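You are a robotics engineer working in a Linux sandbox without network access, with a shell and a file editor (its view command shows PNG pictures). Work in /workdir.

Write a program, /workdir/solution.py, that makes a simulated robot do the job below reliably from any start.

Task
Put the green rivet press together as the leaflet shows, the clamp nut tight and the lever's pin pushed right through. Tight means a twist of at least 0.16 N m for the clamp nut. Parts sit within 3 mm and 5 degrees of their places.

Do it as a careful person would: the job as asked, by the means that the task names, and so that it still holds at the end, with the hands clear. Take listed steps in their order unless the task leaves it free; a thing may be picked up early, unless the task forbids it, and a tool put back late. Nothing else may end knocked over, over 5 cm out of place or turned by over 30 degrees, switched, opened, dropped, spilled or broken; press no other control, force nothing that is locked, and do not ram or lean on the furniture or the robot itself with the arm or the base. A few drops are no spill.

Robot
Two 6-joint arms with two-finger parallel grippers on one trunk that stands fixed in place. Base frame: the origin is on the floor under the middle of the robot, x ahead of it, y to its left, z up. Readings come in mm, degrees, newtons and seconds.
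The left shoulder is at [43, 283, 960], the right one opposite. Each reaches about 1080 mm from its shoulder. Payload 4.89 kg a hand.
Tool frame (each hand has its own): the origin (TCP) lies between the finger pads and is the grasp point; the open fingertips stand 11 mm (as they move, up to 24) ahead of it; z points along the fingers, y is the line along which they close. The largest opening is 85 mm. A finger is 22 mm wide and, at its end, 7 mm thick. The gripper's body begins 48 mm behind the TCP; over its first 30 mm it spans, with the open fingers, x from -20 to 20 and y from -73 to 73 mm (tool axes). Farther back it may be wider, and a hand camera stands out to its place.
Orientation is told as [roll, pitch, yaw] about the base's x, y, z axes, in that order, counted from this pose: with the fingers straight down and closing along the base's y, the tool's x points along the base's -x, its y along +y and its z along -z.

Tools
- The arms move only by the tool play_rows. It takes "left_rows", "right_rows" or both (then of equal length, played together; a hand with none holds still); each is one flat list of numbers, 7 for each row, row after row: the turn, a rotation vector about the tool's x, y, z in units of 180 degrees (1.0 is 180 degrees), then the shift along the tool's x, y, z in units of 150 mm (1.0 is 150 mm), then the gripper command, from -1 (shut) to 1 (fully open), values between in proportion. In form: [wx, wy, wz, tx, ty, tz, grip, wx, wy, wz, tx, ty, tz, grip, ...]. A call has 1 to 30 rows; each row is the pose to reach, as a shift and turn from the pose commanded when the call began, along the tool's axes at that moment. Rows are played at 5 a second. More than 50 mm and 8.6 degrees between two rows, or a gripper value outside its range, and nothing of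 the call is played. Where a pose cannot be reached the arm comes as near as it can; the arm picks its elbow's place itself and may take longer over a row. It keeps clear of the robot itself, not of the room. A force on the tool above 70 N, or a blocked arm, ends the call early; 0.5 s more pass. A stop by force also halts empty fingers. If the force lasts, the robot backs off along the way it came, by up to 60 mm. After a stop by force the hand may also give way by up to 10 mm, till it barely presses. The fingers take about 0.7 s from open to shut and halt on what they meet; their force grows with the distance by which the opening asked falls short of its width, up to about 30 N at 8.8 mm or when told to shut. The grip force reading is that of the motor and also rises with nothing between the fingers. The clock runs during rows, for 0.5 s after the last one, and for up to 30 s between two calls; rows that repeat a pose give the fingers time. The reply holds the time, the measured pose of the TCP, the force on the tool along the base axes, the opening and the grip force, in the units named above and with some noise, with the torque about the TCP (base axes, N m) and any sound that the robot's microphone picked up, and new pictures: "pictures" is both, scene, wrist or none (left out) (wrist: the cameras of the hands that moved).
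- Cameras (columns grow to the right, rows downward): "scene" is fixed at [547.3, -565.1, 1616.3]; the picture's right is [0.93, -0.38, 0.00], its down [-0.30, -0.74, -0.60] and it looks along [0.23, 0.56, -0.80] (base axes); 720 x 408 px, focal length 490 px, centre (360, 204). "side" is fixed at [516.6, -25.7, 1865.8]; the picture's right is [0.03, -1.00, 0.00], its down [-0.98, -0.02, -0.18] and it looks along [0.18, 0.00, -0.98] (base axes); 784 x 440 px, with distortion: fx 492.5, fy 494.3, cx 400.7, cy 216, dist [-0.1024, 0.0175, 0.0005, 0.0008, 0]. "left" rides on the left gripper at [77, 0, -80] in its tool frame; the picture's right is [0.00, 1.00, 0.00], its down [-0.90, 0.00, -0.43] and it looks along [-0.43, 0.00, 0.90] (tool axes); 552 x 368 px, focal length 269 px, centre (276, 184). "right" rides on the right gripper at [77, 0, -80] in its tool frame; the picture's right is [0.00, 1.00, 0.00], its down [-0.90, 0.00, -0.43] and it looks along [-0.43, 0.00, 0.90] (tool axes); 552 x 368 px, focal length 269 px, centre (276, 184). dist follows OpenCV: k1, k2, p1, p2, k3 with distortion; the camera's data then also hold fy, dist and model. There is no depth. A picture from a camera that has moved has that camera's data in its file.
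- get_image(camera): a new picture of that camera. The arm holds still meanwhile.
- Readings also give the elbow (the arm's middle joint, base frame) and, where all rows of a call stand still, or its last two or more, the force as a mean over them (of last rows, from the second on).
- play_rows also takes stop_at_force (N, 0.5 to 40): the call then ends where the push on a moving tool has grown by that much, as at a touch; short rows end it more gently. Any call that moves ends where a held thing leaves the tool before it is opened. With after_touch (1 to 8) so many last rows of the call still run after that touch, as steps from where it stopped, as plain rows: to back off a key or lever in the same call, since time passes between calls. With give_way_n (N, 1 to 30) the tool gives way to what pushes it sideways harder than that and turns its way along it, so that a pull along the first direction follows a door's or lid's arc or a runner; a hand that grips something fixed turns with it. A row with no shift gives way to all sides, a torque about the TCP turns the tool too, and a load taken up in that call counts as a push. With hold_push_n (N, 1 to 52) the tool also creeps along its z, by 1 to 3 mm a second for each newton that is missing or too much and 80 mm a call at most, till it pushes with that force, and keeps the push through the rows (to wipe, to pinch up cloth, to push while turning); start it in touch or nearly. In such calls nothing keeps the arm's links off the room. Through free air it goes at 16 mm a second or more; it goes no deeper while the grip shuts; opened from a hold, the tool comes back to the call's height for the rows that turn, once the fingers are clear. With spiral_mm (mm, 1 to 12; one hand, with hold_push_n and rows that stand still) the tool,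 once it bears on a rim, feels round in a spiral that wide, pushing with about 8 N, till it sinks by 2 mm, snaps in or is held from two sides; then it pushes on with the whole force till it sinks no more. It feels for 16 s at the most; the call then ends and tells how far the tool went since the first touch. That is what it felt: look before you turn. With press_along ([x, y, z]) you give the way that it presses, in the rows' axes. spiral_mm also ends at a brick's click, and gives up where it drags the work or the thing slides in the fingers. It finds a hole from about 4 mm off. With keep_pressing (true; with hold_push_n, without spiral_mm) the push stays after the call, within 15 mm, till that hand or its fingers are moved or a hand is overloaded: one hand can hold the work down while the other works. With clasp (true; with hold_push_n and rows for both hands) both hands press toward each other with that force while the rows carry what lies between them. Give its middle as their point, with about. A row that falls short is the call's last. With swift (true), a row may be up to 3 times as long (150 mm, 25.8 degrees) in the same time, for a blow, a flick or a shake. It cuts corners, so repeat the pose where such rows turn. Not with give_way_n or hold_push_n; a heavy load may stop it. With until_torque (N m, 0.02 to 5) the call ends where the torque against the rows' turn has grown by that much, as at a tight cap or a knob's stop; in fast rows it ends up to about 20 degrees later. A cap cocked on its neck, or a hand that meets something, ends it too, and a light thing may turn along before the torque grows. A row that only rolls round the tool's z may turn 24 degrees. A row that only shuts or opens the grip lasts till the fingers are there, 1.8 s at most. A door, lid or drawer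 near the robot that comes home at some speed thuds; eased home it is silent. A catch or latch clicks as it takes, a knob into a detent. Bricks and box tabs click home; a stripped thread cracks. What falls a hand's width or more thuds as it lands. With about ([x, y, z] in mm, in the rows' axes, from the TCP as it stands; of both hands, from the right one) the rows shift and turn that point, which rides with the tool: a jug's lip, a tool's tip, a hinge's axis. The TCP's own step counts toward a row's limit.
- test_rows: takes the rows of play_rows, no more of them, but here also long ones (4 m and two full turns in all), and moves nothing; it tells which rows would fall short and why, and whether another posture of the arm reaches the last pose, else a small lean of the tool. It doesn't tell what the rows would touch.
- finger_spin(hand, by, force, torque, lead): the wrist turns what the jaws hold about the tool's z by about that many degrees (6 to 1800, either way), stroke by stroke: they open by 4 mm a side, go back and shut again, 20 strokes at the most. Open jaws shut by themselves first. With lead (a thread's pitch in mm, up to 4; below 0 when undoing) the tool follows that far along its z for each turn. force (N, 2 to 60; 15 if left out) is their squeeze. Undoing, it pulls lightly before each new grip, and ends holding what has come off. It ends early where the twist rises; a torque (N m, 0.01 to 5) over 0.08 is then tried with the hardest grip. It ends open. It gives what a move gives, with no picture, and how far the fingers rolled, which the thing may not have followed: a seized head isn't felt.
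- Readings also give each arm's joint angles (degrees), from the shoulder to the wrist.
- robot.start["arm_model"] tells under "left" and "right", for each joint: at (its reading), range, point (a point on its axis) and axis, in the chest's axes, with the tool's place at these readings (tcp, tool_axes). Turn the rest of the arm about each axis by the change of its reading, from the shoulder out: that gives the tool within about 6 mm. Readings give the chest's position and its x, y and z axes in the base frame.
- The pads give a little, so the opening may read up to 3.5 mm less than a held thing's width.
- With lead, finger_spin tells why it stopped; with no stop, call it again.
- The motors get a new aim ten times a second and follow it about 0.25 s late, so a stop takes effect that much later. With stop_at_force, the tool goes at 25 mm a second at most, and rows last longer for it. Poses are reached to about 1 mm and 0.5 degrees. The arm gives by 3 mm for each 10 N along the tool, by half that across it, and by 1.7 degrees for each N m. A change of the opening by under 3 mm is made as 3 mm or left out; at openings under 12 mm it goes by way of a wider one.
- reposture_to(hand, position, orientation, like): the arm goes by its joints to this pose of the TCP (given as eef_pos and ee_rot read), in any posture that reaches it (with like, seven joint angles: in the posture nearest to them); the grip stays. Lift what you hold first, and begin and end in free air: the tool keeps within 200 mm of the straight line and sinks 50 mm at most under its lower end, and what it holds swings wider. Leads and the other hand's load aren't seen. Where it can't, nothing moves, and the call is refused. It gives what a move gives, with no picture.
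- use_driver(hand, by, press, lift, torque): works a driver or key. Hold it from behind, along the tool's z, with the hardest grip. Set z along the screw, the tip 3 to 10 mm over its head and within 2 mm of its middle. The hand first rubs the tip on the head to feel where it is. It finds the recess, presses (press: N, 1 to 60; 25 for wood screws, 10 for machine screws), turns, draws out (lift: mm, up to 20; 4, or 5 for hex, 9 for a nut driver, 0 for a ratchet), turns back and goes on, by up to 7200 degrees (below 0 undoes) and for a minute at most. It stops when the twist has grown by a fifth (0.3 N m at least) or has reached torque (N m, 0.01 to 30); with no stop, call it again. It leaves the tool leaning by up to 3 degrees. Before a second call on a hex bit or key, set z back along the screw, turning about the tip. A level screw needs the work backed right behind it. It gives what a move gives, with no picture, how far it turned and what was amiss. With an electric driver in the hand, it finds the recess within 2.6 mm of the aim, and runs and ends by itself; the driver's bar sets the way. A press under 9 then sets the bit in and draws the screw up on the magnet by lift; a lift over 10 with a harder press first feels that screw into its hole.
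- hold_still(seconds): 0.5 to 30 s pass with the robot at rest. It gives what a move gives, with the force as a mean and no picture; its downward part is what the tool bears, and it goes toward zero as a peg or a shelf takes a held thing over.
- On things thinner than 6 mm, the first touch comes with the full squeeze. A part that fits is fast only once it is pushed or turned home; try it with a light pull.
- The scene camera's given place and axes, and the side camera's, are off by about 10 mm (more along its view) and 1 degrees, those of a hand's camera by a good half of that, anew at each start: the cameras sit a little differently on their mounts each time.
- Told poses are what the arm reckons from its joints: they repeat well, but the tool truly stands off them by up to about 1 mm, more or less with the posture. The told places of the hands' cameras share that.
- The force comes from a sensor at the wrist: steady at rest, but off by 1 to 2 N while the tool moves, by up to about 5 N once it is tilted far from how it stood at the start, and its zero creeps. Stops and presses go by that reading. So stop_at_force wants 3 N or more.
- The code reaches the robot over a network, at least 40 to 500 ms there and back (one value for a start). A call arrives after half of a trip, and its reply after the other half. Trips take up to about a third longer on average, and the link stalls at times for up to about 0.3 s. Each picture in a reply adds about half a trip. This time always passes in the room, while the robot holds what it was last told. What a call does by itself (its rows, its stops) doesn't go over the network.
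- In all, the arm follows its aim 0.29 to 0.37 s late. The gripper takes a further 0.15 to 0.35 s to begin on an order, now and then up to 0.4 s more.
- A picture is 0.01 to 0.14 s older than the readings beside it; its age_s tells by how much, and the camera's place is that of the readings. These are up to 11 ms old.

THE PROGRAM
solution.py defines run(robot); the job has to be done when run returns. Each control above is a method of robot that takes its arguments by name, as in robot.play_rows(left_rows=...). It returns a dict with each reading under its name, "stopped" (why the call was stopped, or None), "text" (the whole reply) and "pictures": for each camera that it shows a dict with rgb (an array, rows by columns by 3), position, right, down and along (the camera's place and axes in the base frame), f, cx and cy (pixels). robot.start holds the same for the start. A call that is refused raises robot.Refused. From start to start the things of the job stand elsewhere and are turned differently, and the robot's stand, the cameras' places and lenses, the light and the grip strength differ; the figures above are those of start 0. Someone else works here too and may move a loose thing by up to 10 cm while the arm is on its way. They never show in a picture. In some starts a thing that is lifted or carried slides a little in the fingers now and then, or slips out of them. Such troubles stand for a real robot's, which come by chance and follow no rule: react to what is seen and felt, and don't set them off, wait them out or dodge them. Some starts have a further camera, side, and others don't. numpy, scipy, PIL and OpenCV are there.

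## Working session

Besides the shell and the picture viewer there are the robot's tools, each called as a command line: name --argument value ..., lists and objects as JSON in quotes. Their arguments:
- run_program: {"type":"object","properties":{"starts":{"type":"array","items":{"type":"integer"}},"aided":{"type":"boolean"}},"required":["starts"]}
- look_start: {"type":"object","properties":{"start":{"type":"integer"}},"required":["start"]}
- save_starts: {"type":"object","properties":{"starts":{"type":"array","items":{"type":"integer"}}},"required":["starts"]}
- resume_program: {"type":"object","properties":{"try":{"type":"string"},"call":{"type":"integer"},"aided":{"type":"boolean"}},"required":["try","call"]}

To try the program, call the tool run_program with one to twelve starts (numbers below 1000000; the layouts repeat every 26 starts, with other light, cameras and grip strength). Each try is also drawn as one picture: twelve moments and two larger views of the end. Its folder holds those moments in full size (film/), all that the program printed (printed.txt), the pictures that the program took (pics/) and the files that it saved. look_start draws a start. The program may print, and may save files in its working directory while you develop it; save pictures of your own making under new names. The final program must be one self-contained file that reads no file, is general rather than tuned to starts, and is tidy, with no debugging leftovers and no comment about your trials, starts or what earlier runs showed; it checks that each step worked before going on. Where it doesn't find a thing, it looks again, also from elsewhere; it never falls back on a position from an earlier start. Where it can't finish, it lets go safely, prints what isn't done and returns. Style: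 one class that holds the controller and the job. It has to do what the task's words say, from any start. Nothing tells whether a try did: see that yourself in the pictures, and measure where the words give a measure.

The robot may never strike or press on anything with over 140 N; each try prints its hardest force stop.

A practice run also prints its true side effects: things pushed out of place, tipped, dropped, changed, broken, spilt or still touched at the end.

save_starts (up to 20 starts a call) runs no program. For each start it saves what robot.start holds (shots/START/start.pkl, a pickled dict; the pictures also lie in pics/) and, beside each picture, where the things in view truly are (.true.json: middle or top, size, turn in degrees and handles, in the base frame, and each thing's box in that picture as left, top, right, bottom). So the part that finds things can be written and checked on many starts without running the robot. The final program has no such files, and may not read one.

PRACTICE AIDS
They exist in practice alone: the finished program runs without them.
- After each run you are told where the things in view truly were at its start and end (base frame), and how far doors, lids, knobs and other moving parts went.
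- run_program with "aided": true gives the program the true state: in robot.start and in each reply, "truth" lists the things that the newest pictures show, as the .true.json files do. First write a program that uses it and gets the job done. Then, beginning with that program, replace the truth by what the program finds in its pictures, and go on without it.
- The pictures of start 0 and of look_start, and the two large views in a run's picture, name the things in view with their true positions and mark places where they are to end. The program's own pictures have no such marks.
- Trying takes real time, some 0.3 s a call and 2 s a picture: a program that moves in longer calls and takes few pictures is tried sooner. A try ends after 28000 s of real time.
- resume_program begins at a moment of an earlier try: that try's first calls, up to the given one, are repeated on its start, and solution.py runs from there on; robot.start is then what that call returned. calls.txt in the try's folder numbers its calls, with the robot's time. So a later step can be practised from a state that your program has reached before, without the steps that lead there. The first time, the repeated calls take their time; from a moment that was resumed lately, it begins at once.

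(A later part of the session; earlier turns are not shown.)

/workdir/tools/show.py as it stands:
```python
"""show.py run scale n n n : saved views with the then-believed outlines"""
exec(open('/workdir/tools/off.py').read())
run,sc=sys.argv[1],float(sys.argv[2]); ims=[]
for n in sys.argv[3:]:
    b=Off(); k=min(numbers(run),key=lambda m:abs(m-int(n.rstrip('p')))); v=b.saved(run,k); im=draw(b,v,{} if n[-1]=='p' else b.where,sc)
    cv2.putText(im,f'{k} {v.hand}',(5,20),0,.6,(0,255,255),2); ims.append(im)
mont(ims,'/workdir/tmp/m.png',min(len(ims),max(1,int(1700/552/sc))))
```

```bash
cd /workdir && python tools/show.py 023_start0 1.5 547 567 568 587; grep anchor runs/023_start0/log.txt | sed 's/  */ /g' | cut -d' ' -f1,4- | tr '\n' ';'; grep 'find lever\|find cradle' runs/023_start0/log.txt; ls -l --time-style=full-iso runs/023_start0/state* | awk '{print $7}' | cut -c1-8 | tr '\n' ' '
```

```text
[110 right [-0.5 0.2 -0.3];[112 right [-0.5 -0. -0.5];[119 right [-0.4 -0. -0.6];[190 left [-0. -0.4 -0.6];[195 left [-0.1 -0.4 -0.2];[214 left [ 0.4 -0.4 0.6];[216 left [ 0.1 -0.2 0.7];[222 left [-0.1 -0.1 0. ];[242 left [0.3 0.5 0.2];[247 left [ 0. -0.2 0.4];[262 left [ 0.2 -0.7 -0.1];[269 left [ 0.4 -0.6 -0.1];[274 left [0.2 0.9 0.5];[465 right [-0. 0.1 0.2];[467 right [-0.1 0.3 0.5];[474 right [-0. 0.4 0.8];[494 left [ 0.4 -0.4 1.1];[500 left [ 0.2 -0.1 0.8];[567 right [-0.7 -0.1 0.6];[568 left [ 0.1 -0.2 -0.2];[570 right [-0.6 -0.2 0.7];[571 left [ 0.1 -0.2 -0.1];[574 right [-0.6 -0.2 0.3];[575 left [ 0.1 -0.2 -0.1];[578 right [-0.6 -0.3 0.2];[579 left [-0.1 0.1 -0.3];[582 right [-0.6 -0.3 0.2];[583 left [ 0.1 -0.1 -0.4];[586 right [-0.8 -0.2 0.3];[587 left [ 0. -0.1 -0.2];[59 137s]   find lever [ 704.3 -209.4  757.4] col 0.75 sup 0.77 err [-0.7  0.6 -0.6] 4s
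[64 154s]   find lever [ 707.3 -219.2  752.8] col 0.71 sup 0.67 err [ 2.3 -9.2 -5.2] 4s
[84 228s]   find cradle [ 704.6 -175.4  748.4] col 0.38 sup 0.49  3s
[91 256s]   find cradle [ 704.8 -174.9  748.9] col 0.41 sup 0.60  4s
21:02:22 21:05:23 21:06:02 21:07:45 21:08:29 21:09:09 21:09:46 21:17:14 21:18:11 21:19:10 
```

View /workdir/tmp/m.png

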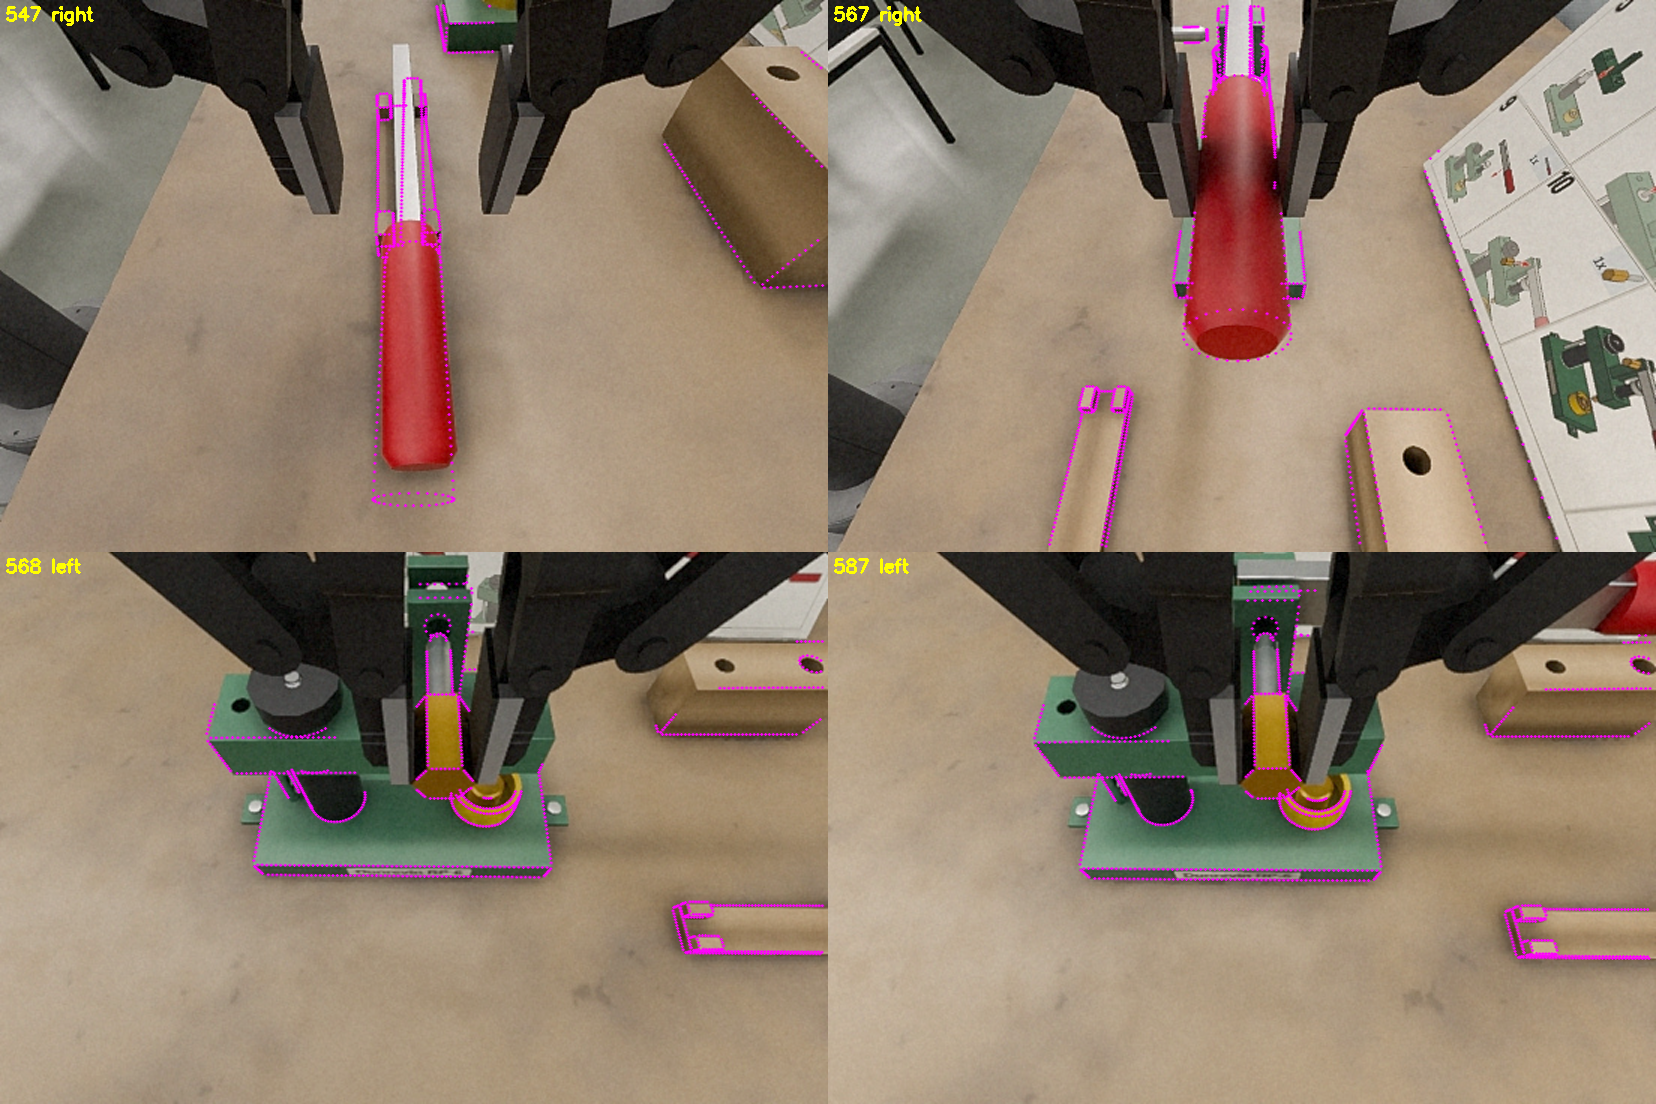

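```bash
cd /workdir && wc -l src/*.py tools/* && cat src/1_shapes.py src/2_motion.py
```

```text
  396 src/1_shapes.py
  124 src/2_motion.py
  132 src/3_planning.py
  332 src/4_vision.py
  301 src/5_job.py
   12 tools/build.sh
   18 tools/data.py
  103 tools/dev.py
  138 tools/geo.py
   98 tools/lib.py
    3 tools/log.sh
   17 tools/mont.py
   33 tools/off.py
   10 tools/pk.py
    7 tools/show.py
 1724 total
"""Puts the green rivet press together with a two-armed robot.

Lengths are in mm, angles in degrees, forces in N. A pose is a 4x4 matrix.
The things are found by fitting their known shapes to the hand cameras' pictures.
"""
from functools import lru_cache
from itertools import product, takewhile
from types import SimpleNamespace

import cv2
import numpy as np
from scipy.spatial import ConvexHull, cKDTree
from scipy.spatial.transform import Rotation


# ---------------------------------------------------------------- poses

def shift(*offset):
    pose = np.eye(4)
    pose[:3, 3] = np.ravel(offset)
    return pose


def spin(vector):
    """The rotation about a vector by its length in degrees."""
    pose = np.eye(4)
    pose[:3, :3] = cv2.Rodrigues(np.radians(np.array(vector, float)))[0]
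    return pose


def turn(axis, angle):
    return spin(np.eye(3)['xyz'.index(axis)] * angle)


def spin_of(pose):
    return np.degrees(Rotation.from_matrix(pose[:3, :3]).as_rotvec())


def about(point, rotation):
    return shift(point) @ rotation @ shift(-np.asarray(point, float))


def apply(pose, points):
    return np.asarray(points, float) @ pose[:3, :3].T + pose[:3, 3]


def invert(pose):
    return np.linalg.inv(pose)


def length(vectors):
    return np.linalg.norm(vectors, axis=-1)


def unit(vectors):
    return vectors / (length(vectors)[..., None] + 1e-12)


def bearing(vector):
    return np.degrees(np.arctan2(vector[1], vector[0]))


def wrap(angle):
    return (angle + 180) % 360 - 180


def swing(start, end):
    """The rotation vector of the shortest turn from one direction to another."""
    axis = np.cross(start, end)
    return unit(axis) * np.degrees(np.arctan2(length(axis), np.dot(start, end)))


def nudge(twist):
    return shift(twist[:3]) @ spin(twist[3:])


def flat_poses(places):
    """Poses for rows of x, y and yaw."""
    poses = np.tile(np.eye(4), (len(places), 1, 1))
    poses[:, :3, :3] = Rotation.from_euler('z', places[:, 2:], degrees=True).as_matrix()
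    poses[:, :2, 3] = places[:, :2]
    return poses


def attitude(yaw, lean=0):
    """The tool with its camera at the back and its fingers leaning from straight down toward the yaw."""
    return turn('z', yaw) @ turn('y', 180 - lean)


# ---------------------------------------------------------------- shapes

def polygon(radius, sides):
    angles = 2 * np.pi * np.arange(sides) / sides
    return radius * np.column_stack([np.cos(angles), np.sin(angles)])


def prism(colour, outline, low, high, edges='lsh', at=np.eye(4), radius=None, bore=None):
    """A convex solid, drawn out along z. Of its edges the low, side or high ones show in a picture."""
    outline = np.array(outline, float)
    outline = outline[ConvexHull(outline).vertices]
    normals = unit(np.roll(outline, -1, 0) - outline)[:, ::-1] * [1, -1]
    walls = np.column_stack([normals, np.zeros(len(normals)), -(normals * outline).sum(1)])
    planes = np.vstack([walls, [0, 0, -1, low], [0, 0, 1, -high]])
    corners = [np.column_stack([outline, np.full(len(outline), z)]) for z in (low, high)]
    return SimpleNamespace(colour=colour, planes=planes @ invert(at), normals=normals, edges=edges, at=at,
                           corners=[apply(at, c) for c in corners], outline=outline, low=low, high=high,
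                           radius=radius, bore=bore)


def box(colour, xs, ys, zs, **more):
    return prism(colour, [(x, y) for x in xs for y in ys], *zs, **more)


def rod(colour, radius, low, high, **more):
    return prism(colour, polygon(radius, 16), low, high, radius=radius, **more)


def stroke(start, end, step):
    """Points along a line, each with the line's direction."""
    count = max(2, int(length(end - start) / step))
    share = (np.arange(count)[:, None] + 1) / (count + 1)
    return np.hstack([start + share * (end - start), np.tile(unit(end - start), (count, 1))])


def circle(at, radius, step):
    around = np.pad(polygon(1, max(12, int(2 * np.pi * radius / step))), ((0, 0), (0, 1)))
    return np.hstack([apply(at, radius * around), np.cross([0, 0, 1], around) @ at[:3, :3].T])


def surface(solid, step):
    """Points spread over a solid's faces, each with the face's normal."""
    def spread(low, high):
        return np.linspace(low, high, 2 * int(np.ceil((high - low) / step)) + 1)[1::2]

    found = []
    for start, end, normal in zip(solid.outline, np.roll(solid.outline, -1, 0), solid.normals):
        found += [(*(start + unit(end - start) * far), z, *normal, 0)
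                  for far in spread(0, length(end - start)) for z in spread(solid.low, solid.high)]
    for x in spread(solid.outline[:, 0].min(), solid.outline[:, 0].max()):
        for y in spread(solid.outline[:, 1].min(), solid.outline[:, 1].max()):
            if (((x, y) - solid.outline) * solid.normals).sum(1).max() < 0 and np.hypot(x, y) >= (solid.bore or 0):
                found += [(x, y, solid.low, 0, 0, -1), (x, y, solid.high, 0, 0, 1)]
    found = np.array(found)
    return np.hstack([apply(solid.at, found[:, :3]), found[:, 3:] @ solid.at[:3, :3].T])


def shape(solids, holes=(), step=2.0):
    """Gathers solids, the most eye-catching first, into a shape with points on its edges and surface."""
    edges = [circle(at, radius, step) for at, radius in holes]
    for solid in solids:
        for side, z, corners in zip('lh', (solid.low, solid.high), solid.corners):
            if side in solid.edges and solid.radius:
                edges.append(circle(solid.at @ shift(0, 0, z), solid.radius, step))
            elif side in solid.edges:
                edges += [stroke(a, b, step) for a, b in zip(corners, np.roll(corners, 1, 0))]
            if side in solid.edges and solid.bore:
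                edges.append(circle(solid.at @ shift(0, 0, z), solid.bore, step))
        if 's' in solid.edges and not solid.radius:
            edges += [stroke(a, b, step) for a, b in zip(*solid.corners)]
    skins = [surface(solid, 1.5 * step) for solid in solids]
    skin = np.vstack(skins)
    colours = np.concatenate([np.full(len(points), COLOURS.index(solid.colour))
                              for solid, points in zip(solids, skins)])
    outside = distance(solids, skin[:, :3] + 0.5 * skin[:, 3:]) > 0
    corners = np.vstack([c for solid in solids for c in solid.corners])
    first = solids[0]
    wider = first.outline + (3 + 2 * step) * unit(first.normals + np.roll(first.normals, 1, 0))
    wider = np.column_stack([wider, np.full(len(wider), first.high)])
    halo = np.vstack([stroke(a, b, 4 * step)[:, :3] for a, b in zip(wider, np.roll(wider, 1, 0))])
    middle = (corners.min(0) + corners.max(0)) / 2
    return SimpleNamespace(solids=solids, edges=edges, skin=skin[outside], colours=colours[outside], step=step,
                           corners=corners, halo=apply(first.at, halo), middle=middle,
                           span=length(corners - middle).max(),
                           cloud=np.vstack([skin[outside, :3], corners] + [e[::2, :3] for e in edges]))


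def distance(solids, points):
    """How far each point lies outside the solids, never too much; below zero inside."""
    return np.min([(solid.planes[:, :3] @ points.T + solid.planes[:, 3:]).max(0) for solid in solids], axis=0)


def screened(solids, points, eye, grow):
    """Tells of each point whether one of the solids stands between it and the eye."""
    hidden = np.zeros(len(points), bool)
    for solid in solids:
        near = solid.planes[:, :3] @ points.T + solid.planes[:, 3:] - grow
        far = solid.planes[:, :3] @ eye[:, None] + solid.planes[:, 3:] - grow
        crossing = near / (near - far + 1e-12)
        enters = np.where(near > far, crossing, 0).max(0)
        leaves = np.where(near > far, 1, crossing).min(0)
        hidden |= np.maximum(enters, 0) < np.minimum(leaves, 1)
    return hidden


def outline_of(form, eye):
    """Points and directions on a shape's edges and round sides as seen from the eye, and their edges' numbers."""
    edges = list(form.edges)
    for solid in form.solids:
        if solid.radius and 's' in solid.edges:
            local = apply(invert(solid.at), eye)
            opening = np.arccos(min(1, solid.radius / (length(local[:2]) + 1e-9)))
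            for angle in np.arctan2(local[1], local[0]) + np.array([opening, -opening]):
                x, y = solid.radius * np.cos(angle), solid.radius * np.sin(angle)
                edges.append(stroke(*apply(solid.at, [(x, y, solid.low), (x, y, solid.high)]), form.step))
    numbers = np.repeat(np.arange(len(edges)), [len(edge) for edge in edges])
    edges = np.vstack(edges)
    return edges[:, :3], edges[:, 3:], numbers


COLOURS = ('bench', 'wood', 'green', 'brass', 'blue', 'red', 'black', 'steel', 'paper')
ALONG_X = turn('y', 90)
ALONG_Y = turn('x', -90)
FORK = 12.75

SHAPES = {
    'base': shape(
        [box('green', (-50, 140), (-50, 50), (-20, 0)),
         rod('steel', 12.5, 0, 87, edges='s'), rod('steel', 10.5, 87, 89, edges=''),
         rod('steel', 4, 89, 109, edges='h'), rod('steel', 4, 0, 78, edges='s', at=shift(-30, 0, 0))],
        [(shift(100, 0, 0), 6.25)], step=3),
    'block': shape(
        [box('wood', (-25, 85), (-22, 22), (-50, 0))], [(shift(60, 0, 0), 8)], step=3),
    'cradle': shape(
        [box('wood', (-55, 55), (-14, 14), (0, 8))]
        + [box('wood', (x - 7, x + 7), ys, (8, 16)) for x in (-48, 48) for ys in ((-14, -6.4), (6.4, 14))]),
    'leaflet': shape(
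        [box('paper', (0, 297), (-210, 210), (-2, 0), edges='h', at=turn('y', -63)),
         prism('paper', [(3, 0), (135, -260), (193, 0)], -208, 208, edges='', at=ALONG_Y)], step=10),
    'die': shape(
        [rod('brass', 10.9, 14.2, 33.6), rod('brass', 6, 0, 14.2, edges='ls')], step=1.5),
    'guard': shape(
        [rod('brass', 22, 0, 18, edges='sh', bore=18.4), rod('brass', 22, 0, 5, edges='l', bore=11.6)]),
    'collar': shape(
        [rod('black', 19, 0, 60, bore=12.9)]),
    'head': shape(
        [box('green', (-42, 120), (-21, 21), (0, 30)),
         box('green', (52, 74), (-FORK, -5.75), (30, 92.5), edges='sh'),
         box('green', (52, 74), (5.75, FORK), (30, 92.5), edges='sh')],
        [(shift(0, 0, 30), 12.9), (shift(-30, 0, 30), 4.6), (shift(100, 0, 32), 12)]
        + [(shift(63, y, 82) @ ALONG_Y, 4.5) for y in (-FORK, FORK)], step=2.5),
    'nut': shape(
        [rod('black', 20.55, 3, 16, bore=4.2), rod('black', 16, 0, 3, edges='l')]),
    'spring': shape(
        [rod('blue', 10.7, 0.8, 29.2, bore=8.2), rod('blue', 9.5, 0, 30, edges='')], step=1.5),
    'ram': shape(
        [rod('steel', 13.8, 82, 94), rod('steel', 7, 8, 82, edges='s'), rod('brass', 5, 0, 8, edges='ls')]),
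    'lever': shape(
        [rod('red', 11.7, 125, 215, at=ALONG_X), box('steel', (-10, 125), (-5, 5), (-9, 9))],
        [(shift(0, y, 0) @ ALONG_Y, 4.4) for y in (-5, 5)], step=2.5),
    'pin': shape(
        [prism('brass', polygon(9.24, 6), -26, 0), rod('steel', 4, 0, 28, edges='s'),
         rod('steel', 2.8, 28, 32, edges='h')], step=1.2),
}


def fingertip(gap):
    """How far the fingertips stand ahead of the grasp point."""
    return np.sqrt(57 ** 2 - (gap / 2 - 5.2) ** 2) - 32.1


@lru_cache(maxsize=None)
def hand_solids(gap):
    """The hand in its tool frame: two pads first, then fingers, links, body and camera."""
    inner, tip = gap / 2, fingertip(gap)
    outlines = [
        (11, [(inner, tip), (inner + 7.5, tip), (inner + 7.5, tip - 38), (inner, tip - 38)]),
        (11, [(inner + 7, tip - 2), (inner + 14, tip - 5), (inner + 16, tip - 38), (inner + 7, tip - 38)]),
        (15, [(inner + 2, tip - 38), (inner + 33, tip - 38), (max(70, inner + 33), -62), (50, -92), (12, -92)]),
        (20, [(inner + 2, tip - 40), (inner + 14, tip - 40), (inner + 14, tip - 52), (30, -80), (8, -80), (8, -52)])]
    sideways = ALONG_X @ turn('z', 90)
    fingers = [prism('black', np.array(outline) * (side, 1), -width, width, at=sideways)
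               for width, outline in outlines for side in (1, -1)]
    return fingers + [box('black', (-20, 20), (-42, 42), (-80, -48)),
                      prism('black', polygon(45, 12), -200, -78),
                      box('black', (30, 100), (-22, 22), (-118, -74))]


@lru_cache(maxsize=None)
def hand_corners(gap):
    return np.vstack([corners for solid in hand_solids(gap) for corners in solid.corners])


@lru_cache(maxsize=None)
def hand_cloud(gap):
    return np.vstack([hand_corners(gap)] + [surface(solid, 12)[:, :3] for solid in hand_solids(gap)])


# ---------------------------------------------------------------- pictures

def ramp(values, low, high):
    return np.clip((values - low) / (high - low), 0, 1)


def colour_maps(rgb, bench):
    """For each of COLOURS, how much each pixel looks like it, judged against the bench's colour."""
    red, green, blue = cv2.split(np.log((cv2.GaussianBlur(rgb, (0, 0), 0.9) + 8) / (bench + 8)))
    vivid = np.clip(0.35 + 2.2 * np.log((bench[0] + 8) / (bench[2] + 8)), 0.7, 1.25)
    warm, cool, light = (red - green) / vivid, (blue - green) / vivid, (red + green + blue) / 3
    maps = {'blue': ramp(cool, 0.28, 0.48) * ramp(-warm, 0.2, 0.35), 'red': ramp(warm, 0.3, 0.55)}
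    maps['green'] = ramp(-warm - 0.4 * np.maximum(cool, 0), 0.08, 0.22) * (1 - maps['blue'])
    maps['brass'] = ramp(-cool - 0.15 * np.maximum(-light, 0), 0.25, 0.55) * (1 - maps['red'])
    plain = 1 - np.max(list(maps.values()), axis=0)
    grey = ramp(cool - warm, 0.09, 0.22)
    maps['black'] = plain * np.maximum(grey * ramp(-light, 0.05, 0.3), ramp(-light, 0.8, 1.2))
    maps['steel'] = maps['paper'] = plain * grey * ramp(light, -0.25, 0)
    maps['bench'] = plain * (1 - grey) * ramp(light, -1.0, -0.6)
    slope = np.hypot(cv2.Sobel(light, cv2.CV_32F, 1, 0), cv2.Sobel(light, cv2.CV_32F, 0, 1))
    maps['wood'] = plain * ramp(slope, 0.1, 0.5)
    return np.array([maps[colour] for colour in COLOURS], np.float16)


def nearest_edges(image, pixels, normals, reach):
    """Along each normal, the way to the most telling edge within reach, and that edge's strength."""
    if not len(pixels):
        return np.zeros((2, 0))
    way = np.arange(-reach - 1.5, reach + 1.51, 0.25)
    profile = 0
    for aside in (-0.8, 0, 0.8):
        spots = (pixels + aside * normals[:, ::-1] * [1, -1])[:, None] + normals[:, None] * way[:, None]
        profile = profile + cv2.remap(image, spots.astype(np.float32), None, cv2.INTER_CUBIC,
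                                      borderMode=cv2.BORDER_REPLICATE) / 3
    slope, way = length(profile[:, 4:] - profile[:, :-4]), way[3:-3]
    before, peak, after = slope[:, :-2], slope[:, 1:-1], slope[:, 2:]
    worth = peak * ((peak >= before) & (peak > after)) * np.exp(-0.8 * (way / reach) ** 2)
    best = np.arange(len(pixels)), worth.argmax(1)
    bend = np.minimum(before[best] - 2 * peak[best] + after[best], -1e-6)
    found = worth[best] > 0
    return found * (way[best[1]] + 0.125 * (before[best] - after[best]) / bend), found * peak[best]


def robust_step(jacobian, found, slack, strain, reach):
    """The change that best lays the edges on those found, outliers aside, and the share that then fits."""
    misses = np.concatenate([edges.misses for edges in found])
    weights = np.concatenate([edges.weights for edges in found])
    stiffness, scale, step = np.power(slack, -2.0), max(0.4, reach / 4), np.zeros(len(slack))
    for _ in range(8):
        trust = weights / (scale ** 2 + (misses - jacobian @ step) ** 2) / 3
        step = np.linalg.solve(jacobian.T @ (jacobian * trust[:, None]) + np.diag(stiffness),
                               jacobian.T @ (trust * misses) - stiffness * strain)
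    hits = np.minimum(2 * weights, 1) * (abs(misses - jacobian @ step) < 0.8)
    return step, hits.sum() / (len(hits) + found[0].wanted)


def leverage(found, frame):
    """How matched edge points move across their edges as they are shifted and turned in a frame."""
    pull = found.pull @ frame[:3, :3]
    return np.hstack([pull, np.radians(np.cross(apply(invert(frame), found.points), pull))])


def camera_pose(shot):
    pose = shift(shot['position'])
    pose[:3, :3] = Rotation.from_matrix(np.transpose([shot['right'], shot['down'], shot['along']])).as_matrix()
    return pose


# ---------------------------------------------------------------- the job

def seat(parent, pose, depth, way=(0, 0, -1)):
    """A part's place on its parent, the way that it goes in there, and how far before it may first touch."""
    return SimpleNamespace(parent=parent, pose=pose, depth=depth, way=np.array(way, float))


def grip(point, width, across=None, cost=0):
    """Where the pads close on a part, and along which of its axes; with none, across its round side."""
    return SimpleNamespace(point=point, width=width, across=across, cost=cost)


SEATS = {
    'die': seat('base', shift(100, 0, -14), 14),
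    'guard': seat('base', shift(100, 0, 0), 20),
    'collar': seat('base', shift(0, 0, 0), 109),
    'head': seat('base', shift(0, 0, 60), 49),
    'nut': seat('base', shift(0, 0, 98.5), 10.5),
    'spring': seat('head', shift(100, 0, 30), 2),
    'ram': seat('head', shift(100, 0, -22), 82),
    'lever': seat('head', shift(63, 0, 82), 19.5),
    'pin': seat('head', shift(63, -FORK, 82) @ ALONG_Y, 32, way=(0, 1, 0)),
}
GRIPS = {
    'die': [grip((0, 0, 28), 22)],
    'guard': [grip((0, 0, 11), 44)],
    'collar': [grip((0, 0, 51), 38)],
    'head': [grip((28, 0, 19), 42, 1), grip((63, 0, 78), 25.5, 1, cost=3), grip((63, 0, 78), 22, 0, cost=3)],
    'nut': [grip((0, 0, 11), 41)],
    'spring': [grip((0, 0, 22), 22)],
    'ram': [grip((0, 0, 88), 28)],
    'lever': [grip((x, 0, 1), 10, 1, cost=abs(x - 100) / 15) for x in (108, 93, 75)]
    + [grip((x, 0, 0), 23.4, 1, cost=x / 50) for x in (140, 165)],
    'pin': [grip((0, 0, -14), 18), grip((0, 0, 15), 8, cost=1), grip((0, 0, 3), 58, 2, cost=2)],
}
ROUND = ('die', 'guard', 'collar', 'nut', 'spring', 'ram', 'pin')
HANDS = ('left', 'right')
WIDE = 85
LONGEST_STRETCH = 812
PITCH = 1.25
TIGHT = 0.2


class RivetPress:
    """The controller and the job. A step that goes wrong raises RuntimeError and is then tried afresh."""

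    def __init__(self, robot):
        start = robot.start
        self.robot, self.reply = robot, start
        self.shoulder = {hand: np.add(start['chest position'], start['arm_model'][hand]['point'][0])
                         for hand in HANDS}
        self.aim = {hand: self.tool(hand) for hand in HANDS}
        self.opening = dict.fromkeys(HANDS, WIDE)
        self.held = {}
        self.mount = {hand: invert(self.tool(hand)) @ camera_pose(start['pictures'][hand]) for hand in HANDS}
        self.mount_error = {hand: np.eye(4) for hand in HANDS}
        self.bench_colour = {}
        self.bench = None
        self.where = {}
        self.done = []

    # ------------------------------------------------------------ moving

    def tool(self, hand):
        roll, pitch, yaw = self.reply[hand + '_ee_rot']
        return shift(self.reply[hand + '_eef_pos']) @ turn('z', yaw) @ turn('y', pitch) @ turn('x', roll) @ attitude(0)

    def gap(self, hand):
        return self.reply[hand + '_finger_gap']

    def posture(self, hand, pose):
        """How far the arm is stretched and its wrist rolled at a pose, and where its wrist joints then are."""
        wrist = apply(pose, (0, 0, -242))
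        arm, side = wrist - self.shoulder[hand], np.sign(self.shoulder[hand][1])
        heading = bearing(arm) + side * np.degrees(np.arcsin(134.3 / length(arm[:2])))
        ahead, aside = turn('z', heading)[:3, :2].T
        link = unit(np.cross(pose[:3, 2], aside))
        bend = arm - 100 * link
        roll = bearing([-pose[:3, 0] @ link, pose[:3, 1] @ link])
        return SimpleNamespace(stretch=np.hypot(bend @ ahead, bend[2]), roll=roll, yaw=heading - roll,
                               joints=wrist + [0 * link, -100 * link, 127 * side * aside - 100 * link])

    def within_reach(self, hand, pose):
        """The pose, drawn toward the shoulder as far as the arm's length demands."""
        inward = unit((self.shoulder[hand] - pose[:3, 3]) * [1, 1, 0])
        return shift(1.1 * inward * max(0, self.posture(hand, pose).stretch - LONGEST_STRETCH)) @ pose

    def route(self, hand, start, end, pace=35, twirl=7):
        """Poses from one to another in even steps; the wrist turns the way that its joint allows."""
        ends = []
        for pose in (start, end):
            tilt, near = swing([0, 0, -1], pose[:3, 2]), self.posture(hand, pose).yaw
            yaw = bearing(-(spin(-tilt) @ pose)[:3, 0])
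            ends.append(np.array([*pose[:3, 3], *tilt, near + wrap(yaw - near)]))
        change = ends[1] - ends[0]
        count = int(max(length(change[:3]) / pace, (length(change[3:6]) + abs(change[6])) / twirl)) + 1
        return [shift(at[:3]) @ spin(at[3:6]) @ attitude(at[6]) for at in np.linspace(*ends, count + 1)[1:]]

    def follow(self, hand, poses, **options):
        """Plays poses as rows and tells whether they ran to their end."""
        while poses:
            steps = [invert(self.aim[hand]) @ pose for pose in poses[:30]]
            steps = list(takewhile(lambda step: length(spin_of(step)) < 160, steps))
            rows = [float(value) for step in steps
                    for value in (*spin_of(step) / 180, *step[:3, 3] / 150, 2 * self.opening[hand] / WIDE - 1)]
            self.reply = self.robot.play_rows(**{hand + '_rows': rows}, **options)
            strayed = self.reply['stopped'] or 'hold_push_n' in options
            self.aim[hand] = self.tool(hand) if strayed else poses[len(steps) - 1]
            if hand in self.held:
                self.where[self.held[hand].name] = self.tool(hand) @ invert(self.held[hand].grip)
            if self.reply['stopped']:
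                return False
            poses = poses[len(steps):]
        return True

    def move(self, hand, goal, pace=35, twirl=7, **options):
        return self.follow(hand, self.route(hand, self.aim[hand], goal, pace, twirl) + [goal], **options)

    def move_by(self, hand, offset, **options):
        return self.move(hand, shift(offset) @ self.aim[hand], **options)

    def set_fingers(self, hand, opening):
        self.opening[hand] = min(opening, WIDE)
        self.follow(hand, [self.aim[hand]] * 3)

    def settle(self, hand, goal):
        """Moves a short way through free air and makes up for any sag or drift."""
        for _ in range(3):
            self.move(hand, goal, pace=15)
            miss = invert(goal) @ self.tool(hand)
            if length(miss[:3, 3]) < 0.8 and length(spin_of(miss)) < 0.5:
                return
            self.aim[hand] = self.tool(hand)
        if length(miss[:3, 3]) > 3:
            raise RuntimeError(f'the {hand} hand does not get to where it should')

    def travel(self, hand, goal):
        """Goes to a pose over all that is in the way, no higher than needed."""
        start, cloud, ways = self.aim[hand], self.obstacles(hand), []
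        gap = round(self.held[hand].width if hand in self.held else self.opening[hand])

        def room(poses):
            return min(self.clearance(hand, pose, gap, cloud, self.held.get(hand)) for pose in poses)

        for height in max(start[2, 3], goal[2, 3]) + np.arange(0, 260, 20):
            corners = [start] + [shift(0, 0, height - end[2, 3]) @ end for end in (start, goal)] + [goal]
            up, across, down = ([self.within_reach(hand, pose) for pose in self.route(hand, *leg, pace=25)]
                                for leg in zip(corners, corners[1:]))
            ways.append((min(room(across), 15 * room(up + down), 18), up + across + down))
            if ways[-1][0] >= 18:
                break
        margin, poses = max(ways, key=lambda way: way[0])
        if margin < 1:
            raise RuntimeError(f'there is no free way for the {hand} hand')
        if not self.follow(hand, poses):
            raise RuntimeError(f'the {hand} hand was stopped on its way')
        self.settle(hand, goal)

    def park(self, hand):
        goal = shift(self.shoulder[hand] + [460, 0, 100]) @ attitude(0)
        if length(self.aim[hand][:3, 3] - goal[:3, 3]) > 10:
            self.travel(hand, goal)

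    def other(self, hand):
        return HANDS[1 - HANDS.index(hand)]
```

```bash
cd /workdir && cat src/3_planning.py
```

```text
    # ------------------------------------------------------------ planning

    def obstacles(self, hand=None, without=None):
        """Points on all that a hand has to keep clear of, each with an extra margin."""
        skipped = (without, hand in self.held and self.held[hand].name)
        clouds = [(apply(pose, SHAPES[name].cloud), 12 if name == 'leaflet' else 0)
                  for name, pose in self.where.items() if name not in skipped]
        if hand:
            clouds.append((apply(self.aim[self.other(hand)], hand_cloud(round(self.gap(self.other(hand))))), 6))
        return np.vstack([np.pad(points, ((0, 0), (0, 1)), constant_values=margin) for points, margin in clouds])

    def clearance(self, hand, pose, gap, cloud, load=None):
        """How near the hand, its wrist and its load come to the bench or to a point of the cloud; 40 at most."""
        bodies = [(hand_solids(gap), hand_corners(gap), pose)]
        if load:
            bodies.append((SHAPES[load.name].solids, SHAPES[load.name].corners, pose @ invert(load.grip)))
        room = [40]
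        for solids, corners, frame in bodies:
            points = apply(invert(frame), cloud[:, :3])
            near = ((points > corners.min(0) - 40) & (points < corners.max(0) + 40)).all(1)
            room.append((distance(solids, points[near]) - cloud[near, 3]).min(initial=40))
            room.append(3 * (apply(frame, corners)[:, 2].min() - self.bench.high) - 2 if self.bench else 40)
        joints = self.posture(hand, pose).joints
        high = cloud[cloud[:, 2] > joints[:, 2].min() - 110]
        room.append((length(high[:, None, :3] - joints) - high[:, 3:]).min(initial=200) - 66)
        return min(room)

    def bother(self, hand, pose, way_out, gaps, cloud):
        """What speaks against gripping or letting go at a pose that is reached along a way; inf if it can't be."""
        postures = [self.posture(hand, shift(share * way_out) @ pose) for share in (0, 1)]
        stretch, roll = max(p.stretch for p in postures), max(abs(p.roll) for p in postures)
        if stretch > LONGEST_STRETCH - 6 or roll > 165 or pose[2, 2] > -0.57:
            return np.inf
        room = self.clearance(hand, pose, gaps[0], cloud)
        for share in np.linspace(0, 1, 2 + int(length(way_out) / 25)):
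            if room > 1.2:
                room = min(room, self.clearance(hand, shift(share * way_out) @ pose, gaps[1], cloud))
        if room <= 1.2:
            return np.inf
        return 6 / room + max(0, stretch - 770) / 20 + (roll / 160) ** 2 / 2 + 6 * abs(pose[2, 1])

    def grasps(self, name, pose):
        """The ways to take a thing that lies at a pose, the most natural first."""
        found = []
        for spot in GRIPS[name]:
            centre, level = apply(pose, spot.point), pose
            standing = spot.across is None and abs(pose[2, 2]) > 0.9
            if spot.across is not None:
                across = pose[:3, spot.across]
                level = about(centre, spin(swing(across, across * [1, 1, 0]))) @ pose
                yaws = bearing(across) + np.array([90, -90]) if abs(across[2]) < 0.3 else []
            else:
                yaws = range(0, 360, 15) if standing else bearing(pose[:3, 2]) + np.array([0, 180])
            for yaw, lean, bite in product(yaws, (10, 15, 0, 20, 30, 40, 45, -10, -20, -30, -45), (7, 5.5, 4, 2.5)):
                ahead = bite if standing else bite - 8 * abs(np.sin(np.radians(lean)))
                tool = shift(centre) @ attitude(yaw, lean) @ shift(0, 0, ahead - fingertip(spot.width))
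                found.append(SimpleNamespace(name=name, width=spot.width, grip=invert(level) @ tool,
                                             reach=invert(pose) @ tool,
                                             cost=spot.cost + abs(lean - 10) / 25 + (7 - bite) ** 2 / 10))
        return sorted(found, key=lambda grasp: grasp.cost)

    def taking(self, hand, grasp, pose, cloud):
        """The bother of taking a thing by a grasp, and how far to open the fingers for it."""
        own = apply(invert(grasp.reach), SHAPES[grasp.name].cloud)
        width = round(grasp.width)
        options = [(np.inf, WIDE)]
        if distance(hand_solids(width)[4:], own).min() > 1.5:
            options = [(self.bother(hand, pose @ grasp.reach, np.array([0, 0, 55]), (width, width + play), cloud)
                        + 8 / play, width + play) for play in (18, 9)]
        return min(options)

    def best_goal(self, hand, grasp, goals, way_out, cloud, known):
        """Of the poses at which a thing may be set, the one that suits a grasp best, after its bother."""
        options = []
        for goal in goals:
            tool, width = goal @ grasp.grip, round(grasp.width)
            key = (hand, width, *tool[:3].round(1).ravel())
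            if key not in known:
                known[key] = self.bother(hand, tool, way_out, (width, width + 9), cloud)
            options.append((known[key], goal))
        return min(options, key=lambda option: option[0])

    def plan(self, name, pose, hands, goals, way_out):
        """The best hand and grasp to take a thing from a pose to one of the goals, or None."""
        cloud, known, best = self.obstacles(without=name), {}, SimpleNamespace(cost=1000)
        for grasp, hand in product(self.grasps(name, pose), hands):
            if grasp.cost + 1 > best.cost or self.posture(hand, pose @ grasp.reach).stretch > LONGEST_STRETCH:
                continue
            setting, goal = self.best_goal(hand, grasp, goals, way_out, cloud, known)
            if grasp.cost + setting + 0.6 < best.cost:
                taking, opening = self.taking(hand, grasp, pose, cloud)
                if grasp.cost + setting + taking < best.cost:
                    best = SimpleNamespace(**{**vars(grasp), 'cost': grasp.cost + setting + taking},
                                           hand=hand, goal=goal, opening=opening)
        return best if best.cost < 1000 else None

    def places(self, name):
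        """The poses in which a part sits right, and the way out from there to where it is lined up."""
        place, parent = SEATS[name], self.where[SEATS[name].parent]
        poses = [parent @ place.pose @ turn('z', angle) for angle in range(0, 360, 15 if name in ROUND else 360)]
        return poses, -parent[:3, :3] @ place.way * (place.depth + 7)

    def free_spots(self, name, near):
        """Points on the bench with room all round for a thing and a hand, the nearest to a point first."""
        spots = np.mgrid[400:1200:30, -600:600:30, 1:2].reshape(3, -1).T
        spots = spots[distance([self.bench], spots * [1, 1, 0] + [0, 0, 300]) < -45 - SHAPES[name].span / 2, :2]
        room = cKDTree(self.obstacles(without=name)[:, :2]).query(spots)[0] - SHAPES[name].span
        order = np.argsort(length(spots - near[:2]) + 8 * np.maximum(0, 50 - room))
        chosen = []
        for spot in spots[order][room[order] > 15]:
            if all(length(spot - other) > 70 for other in chosen):
                chosen.append(spot)
        return chosen[:6]

    def on_bench(self, name, rest, spot, yaw):
        pose = turn('z', yaw) @ rest @ shift(-SHAPES[name].middle)
        return shift(*spot, self.bench.high - apply(pose, SHAPES[name].corners)[:, 2].min()) @ pose

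    def relay(self, name, hands):
        """A plan to set a thing down elsewhere on the bench, from where one of the hands gets it to its place."""
        goals, way_out = self.places(name)
        free = [hand for hand in HANDS if hand not in self.held]
        rest = shift(-goals[0][:3, 3]) @ goals[0]
        for spot in self.free_spots(name, goals[0][:3, 3] * [0.8, 0.5, 0]):
            for yaw in [0] if name in ROUND and rest[2, 2] > 0.9 else [0, 45, -45, 90, -90]:
                stop = self.on_bench(name, rest, spot, yaw)
                stops = [stop @ turn('z', angle) for angle in range(0, 360, 30 if name in ROUND else 360)]
                first = self.plan(name, self.where[name], free, stops, np.array([0, 0, 40]))
                if first and self.plan(name, first.goal, hands, goals, way_out):
                    return first
        raise RuntimeError(f'no hand can bring the {name} to its place')
```

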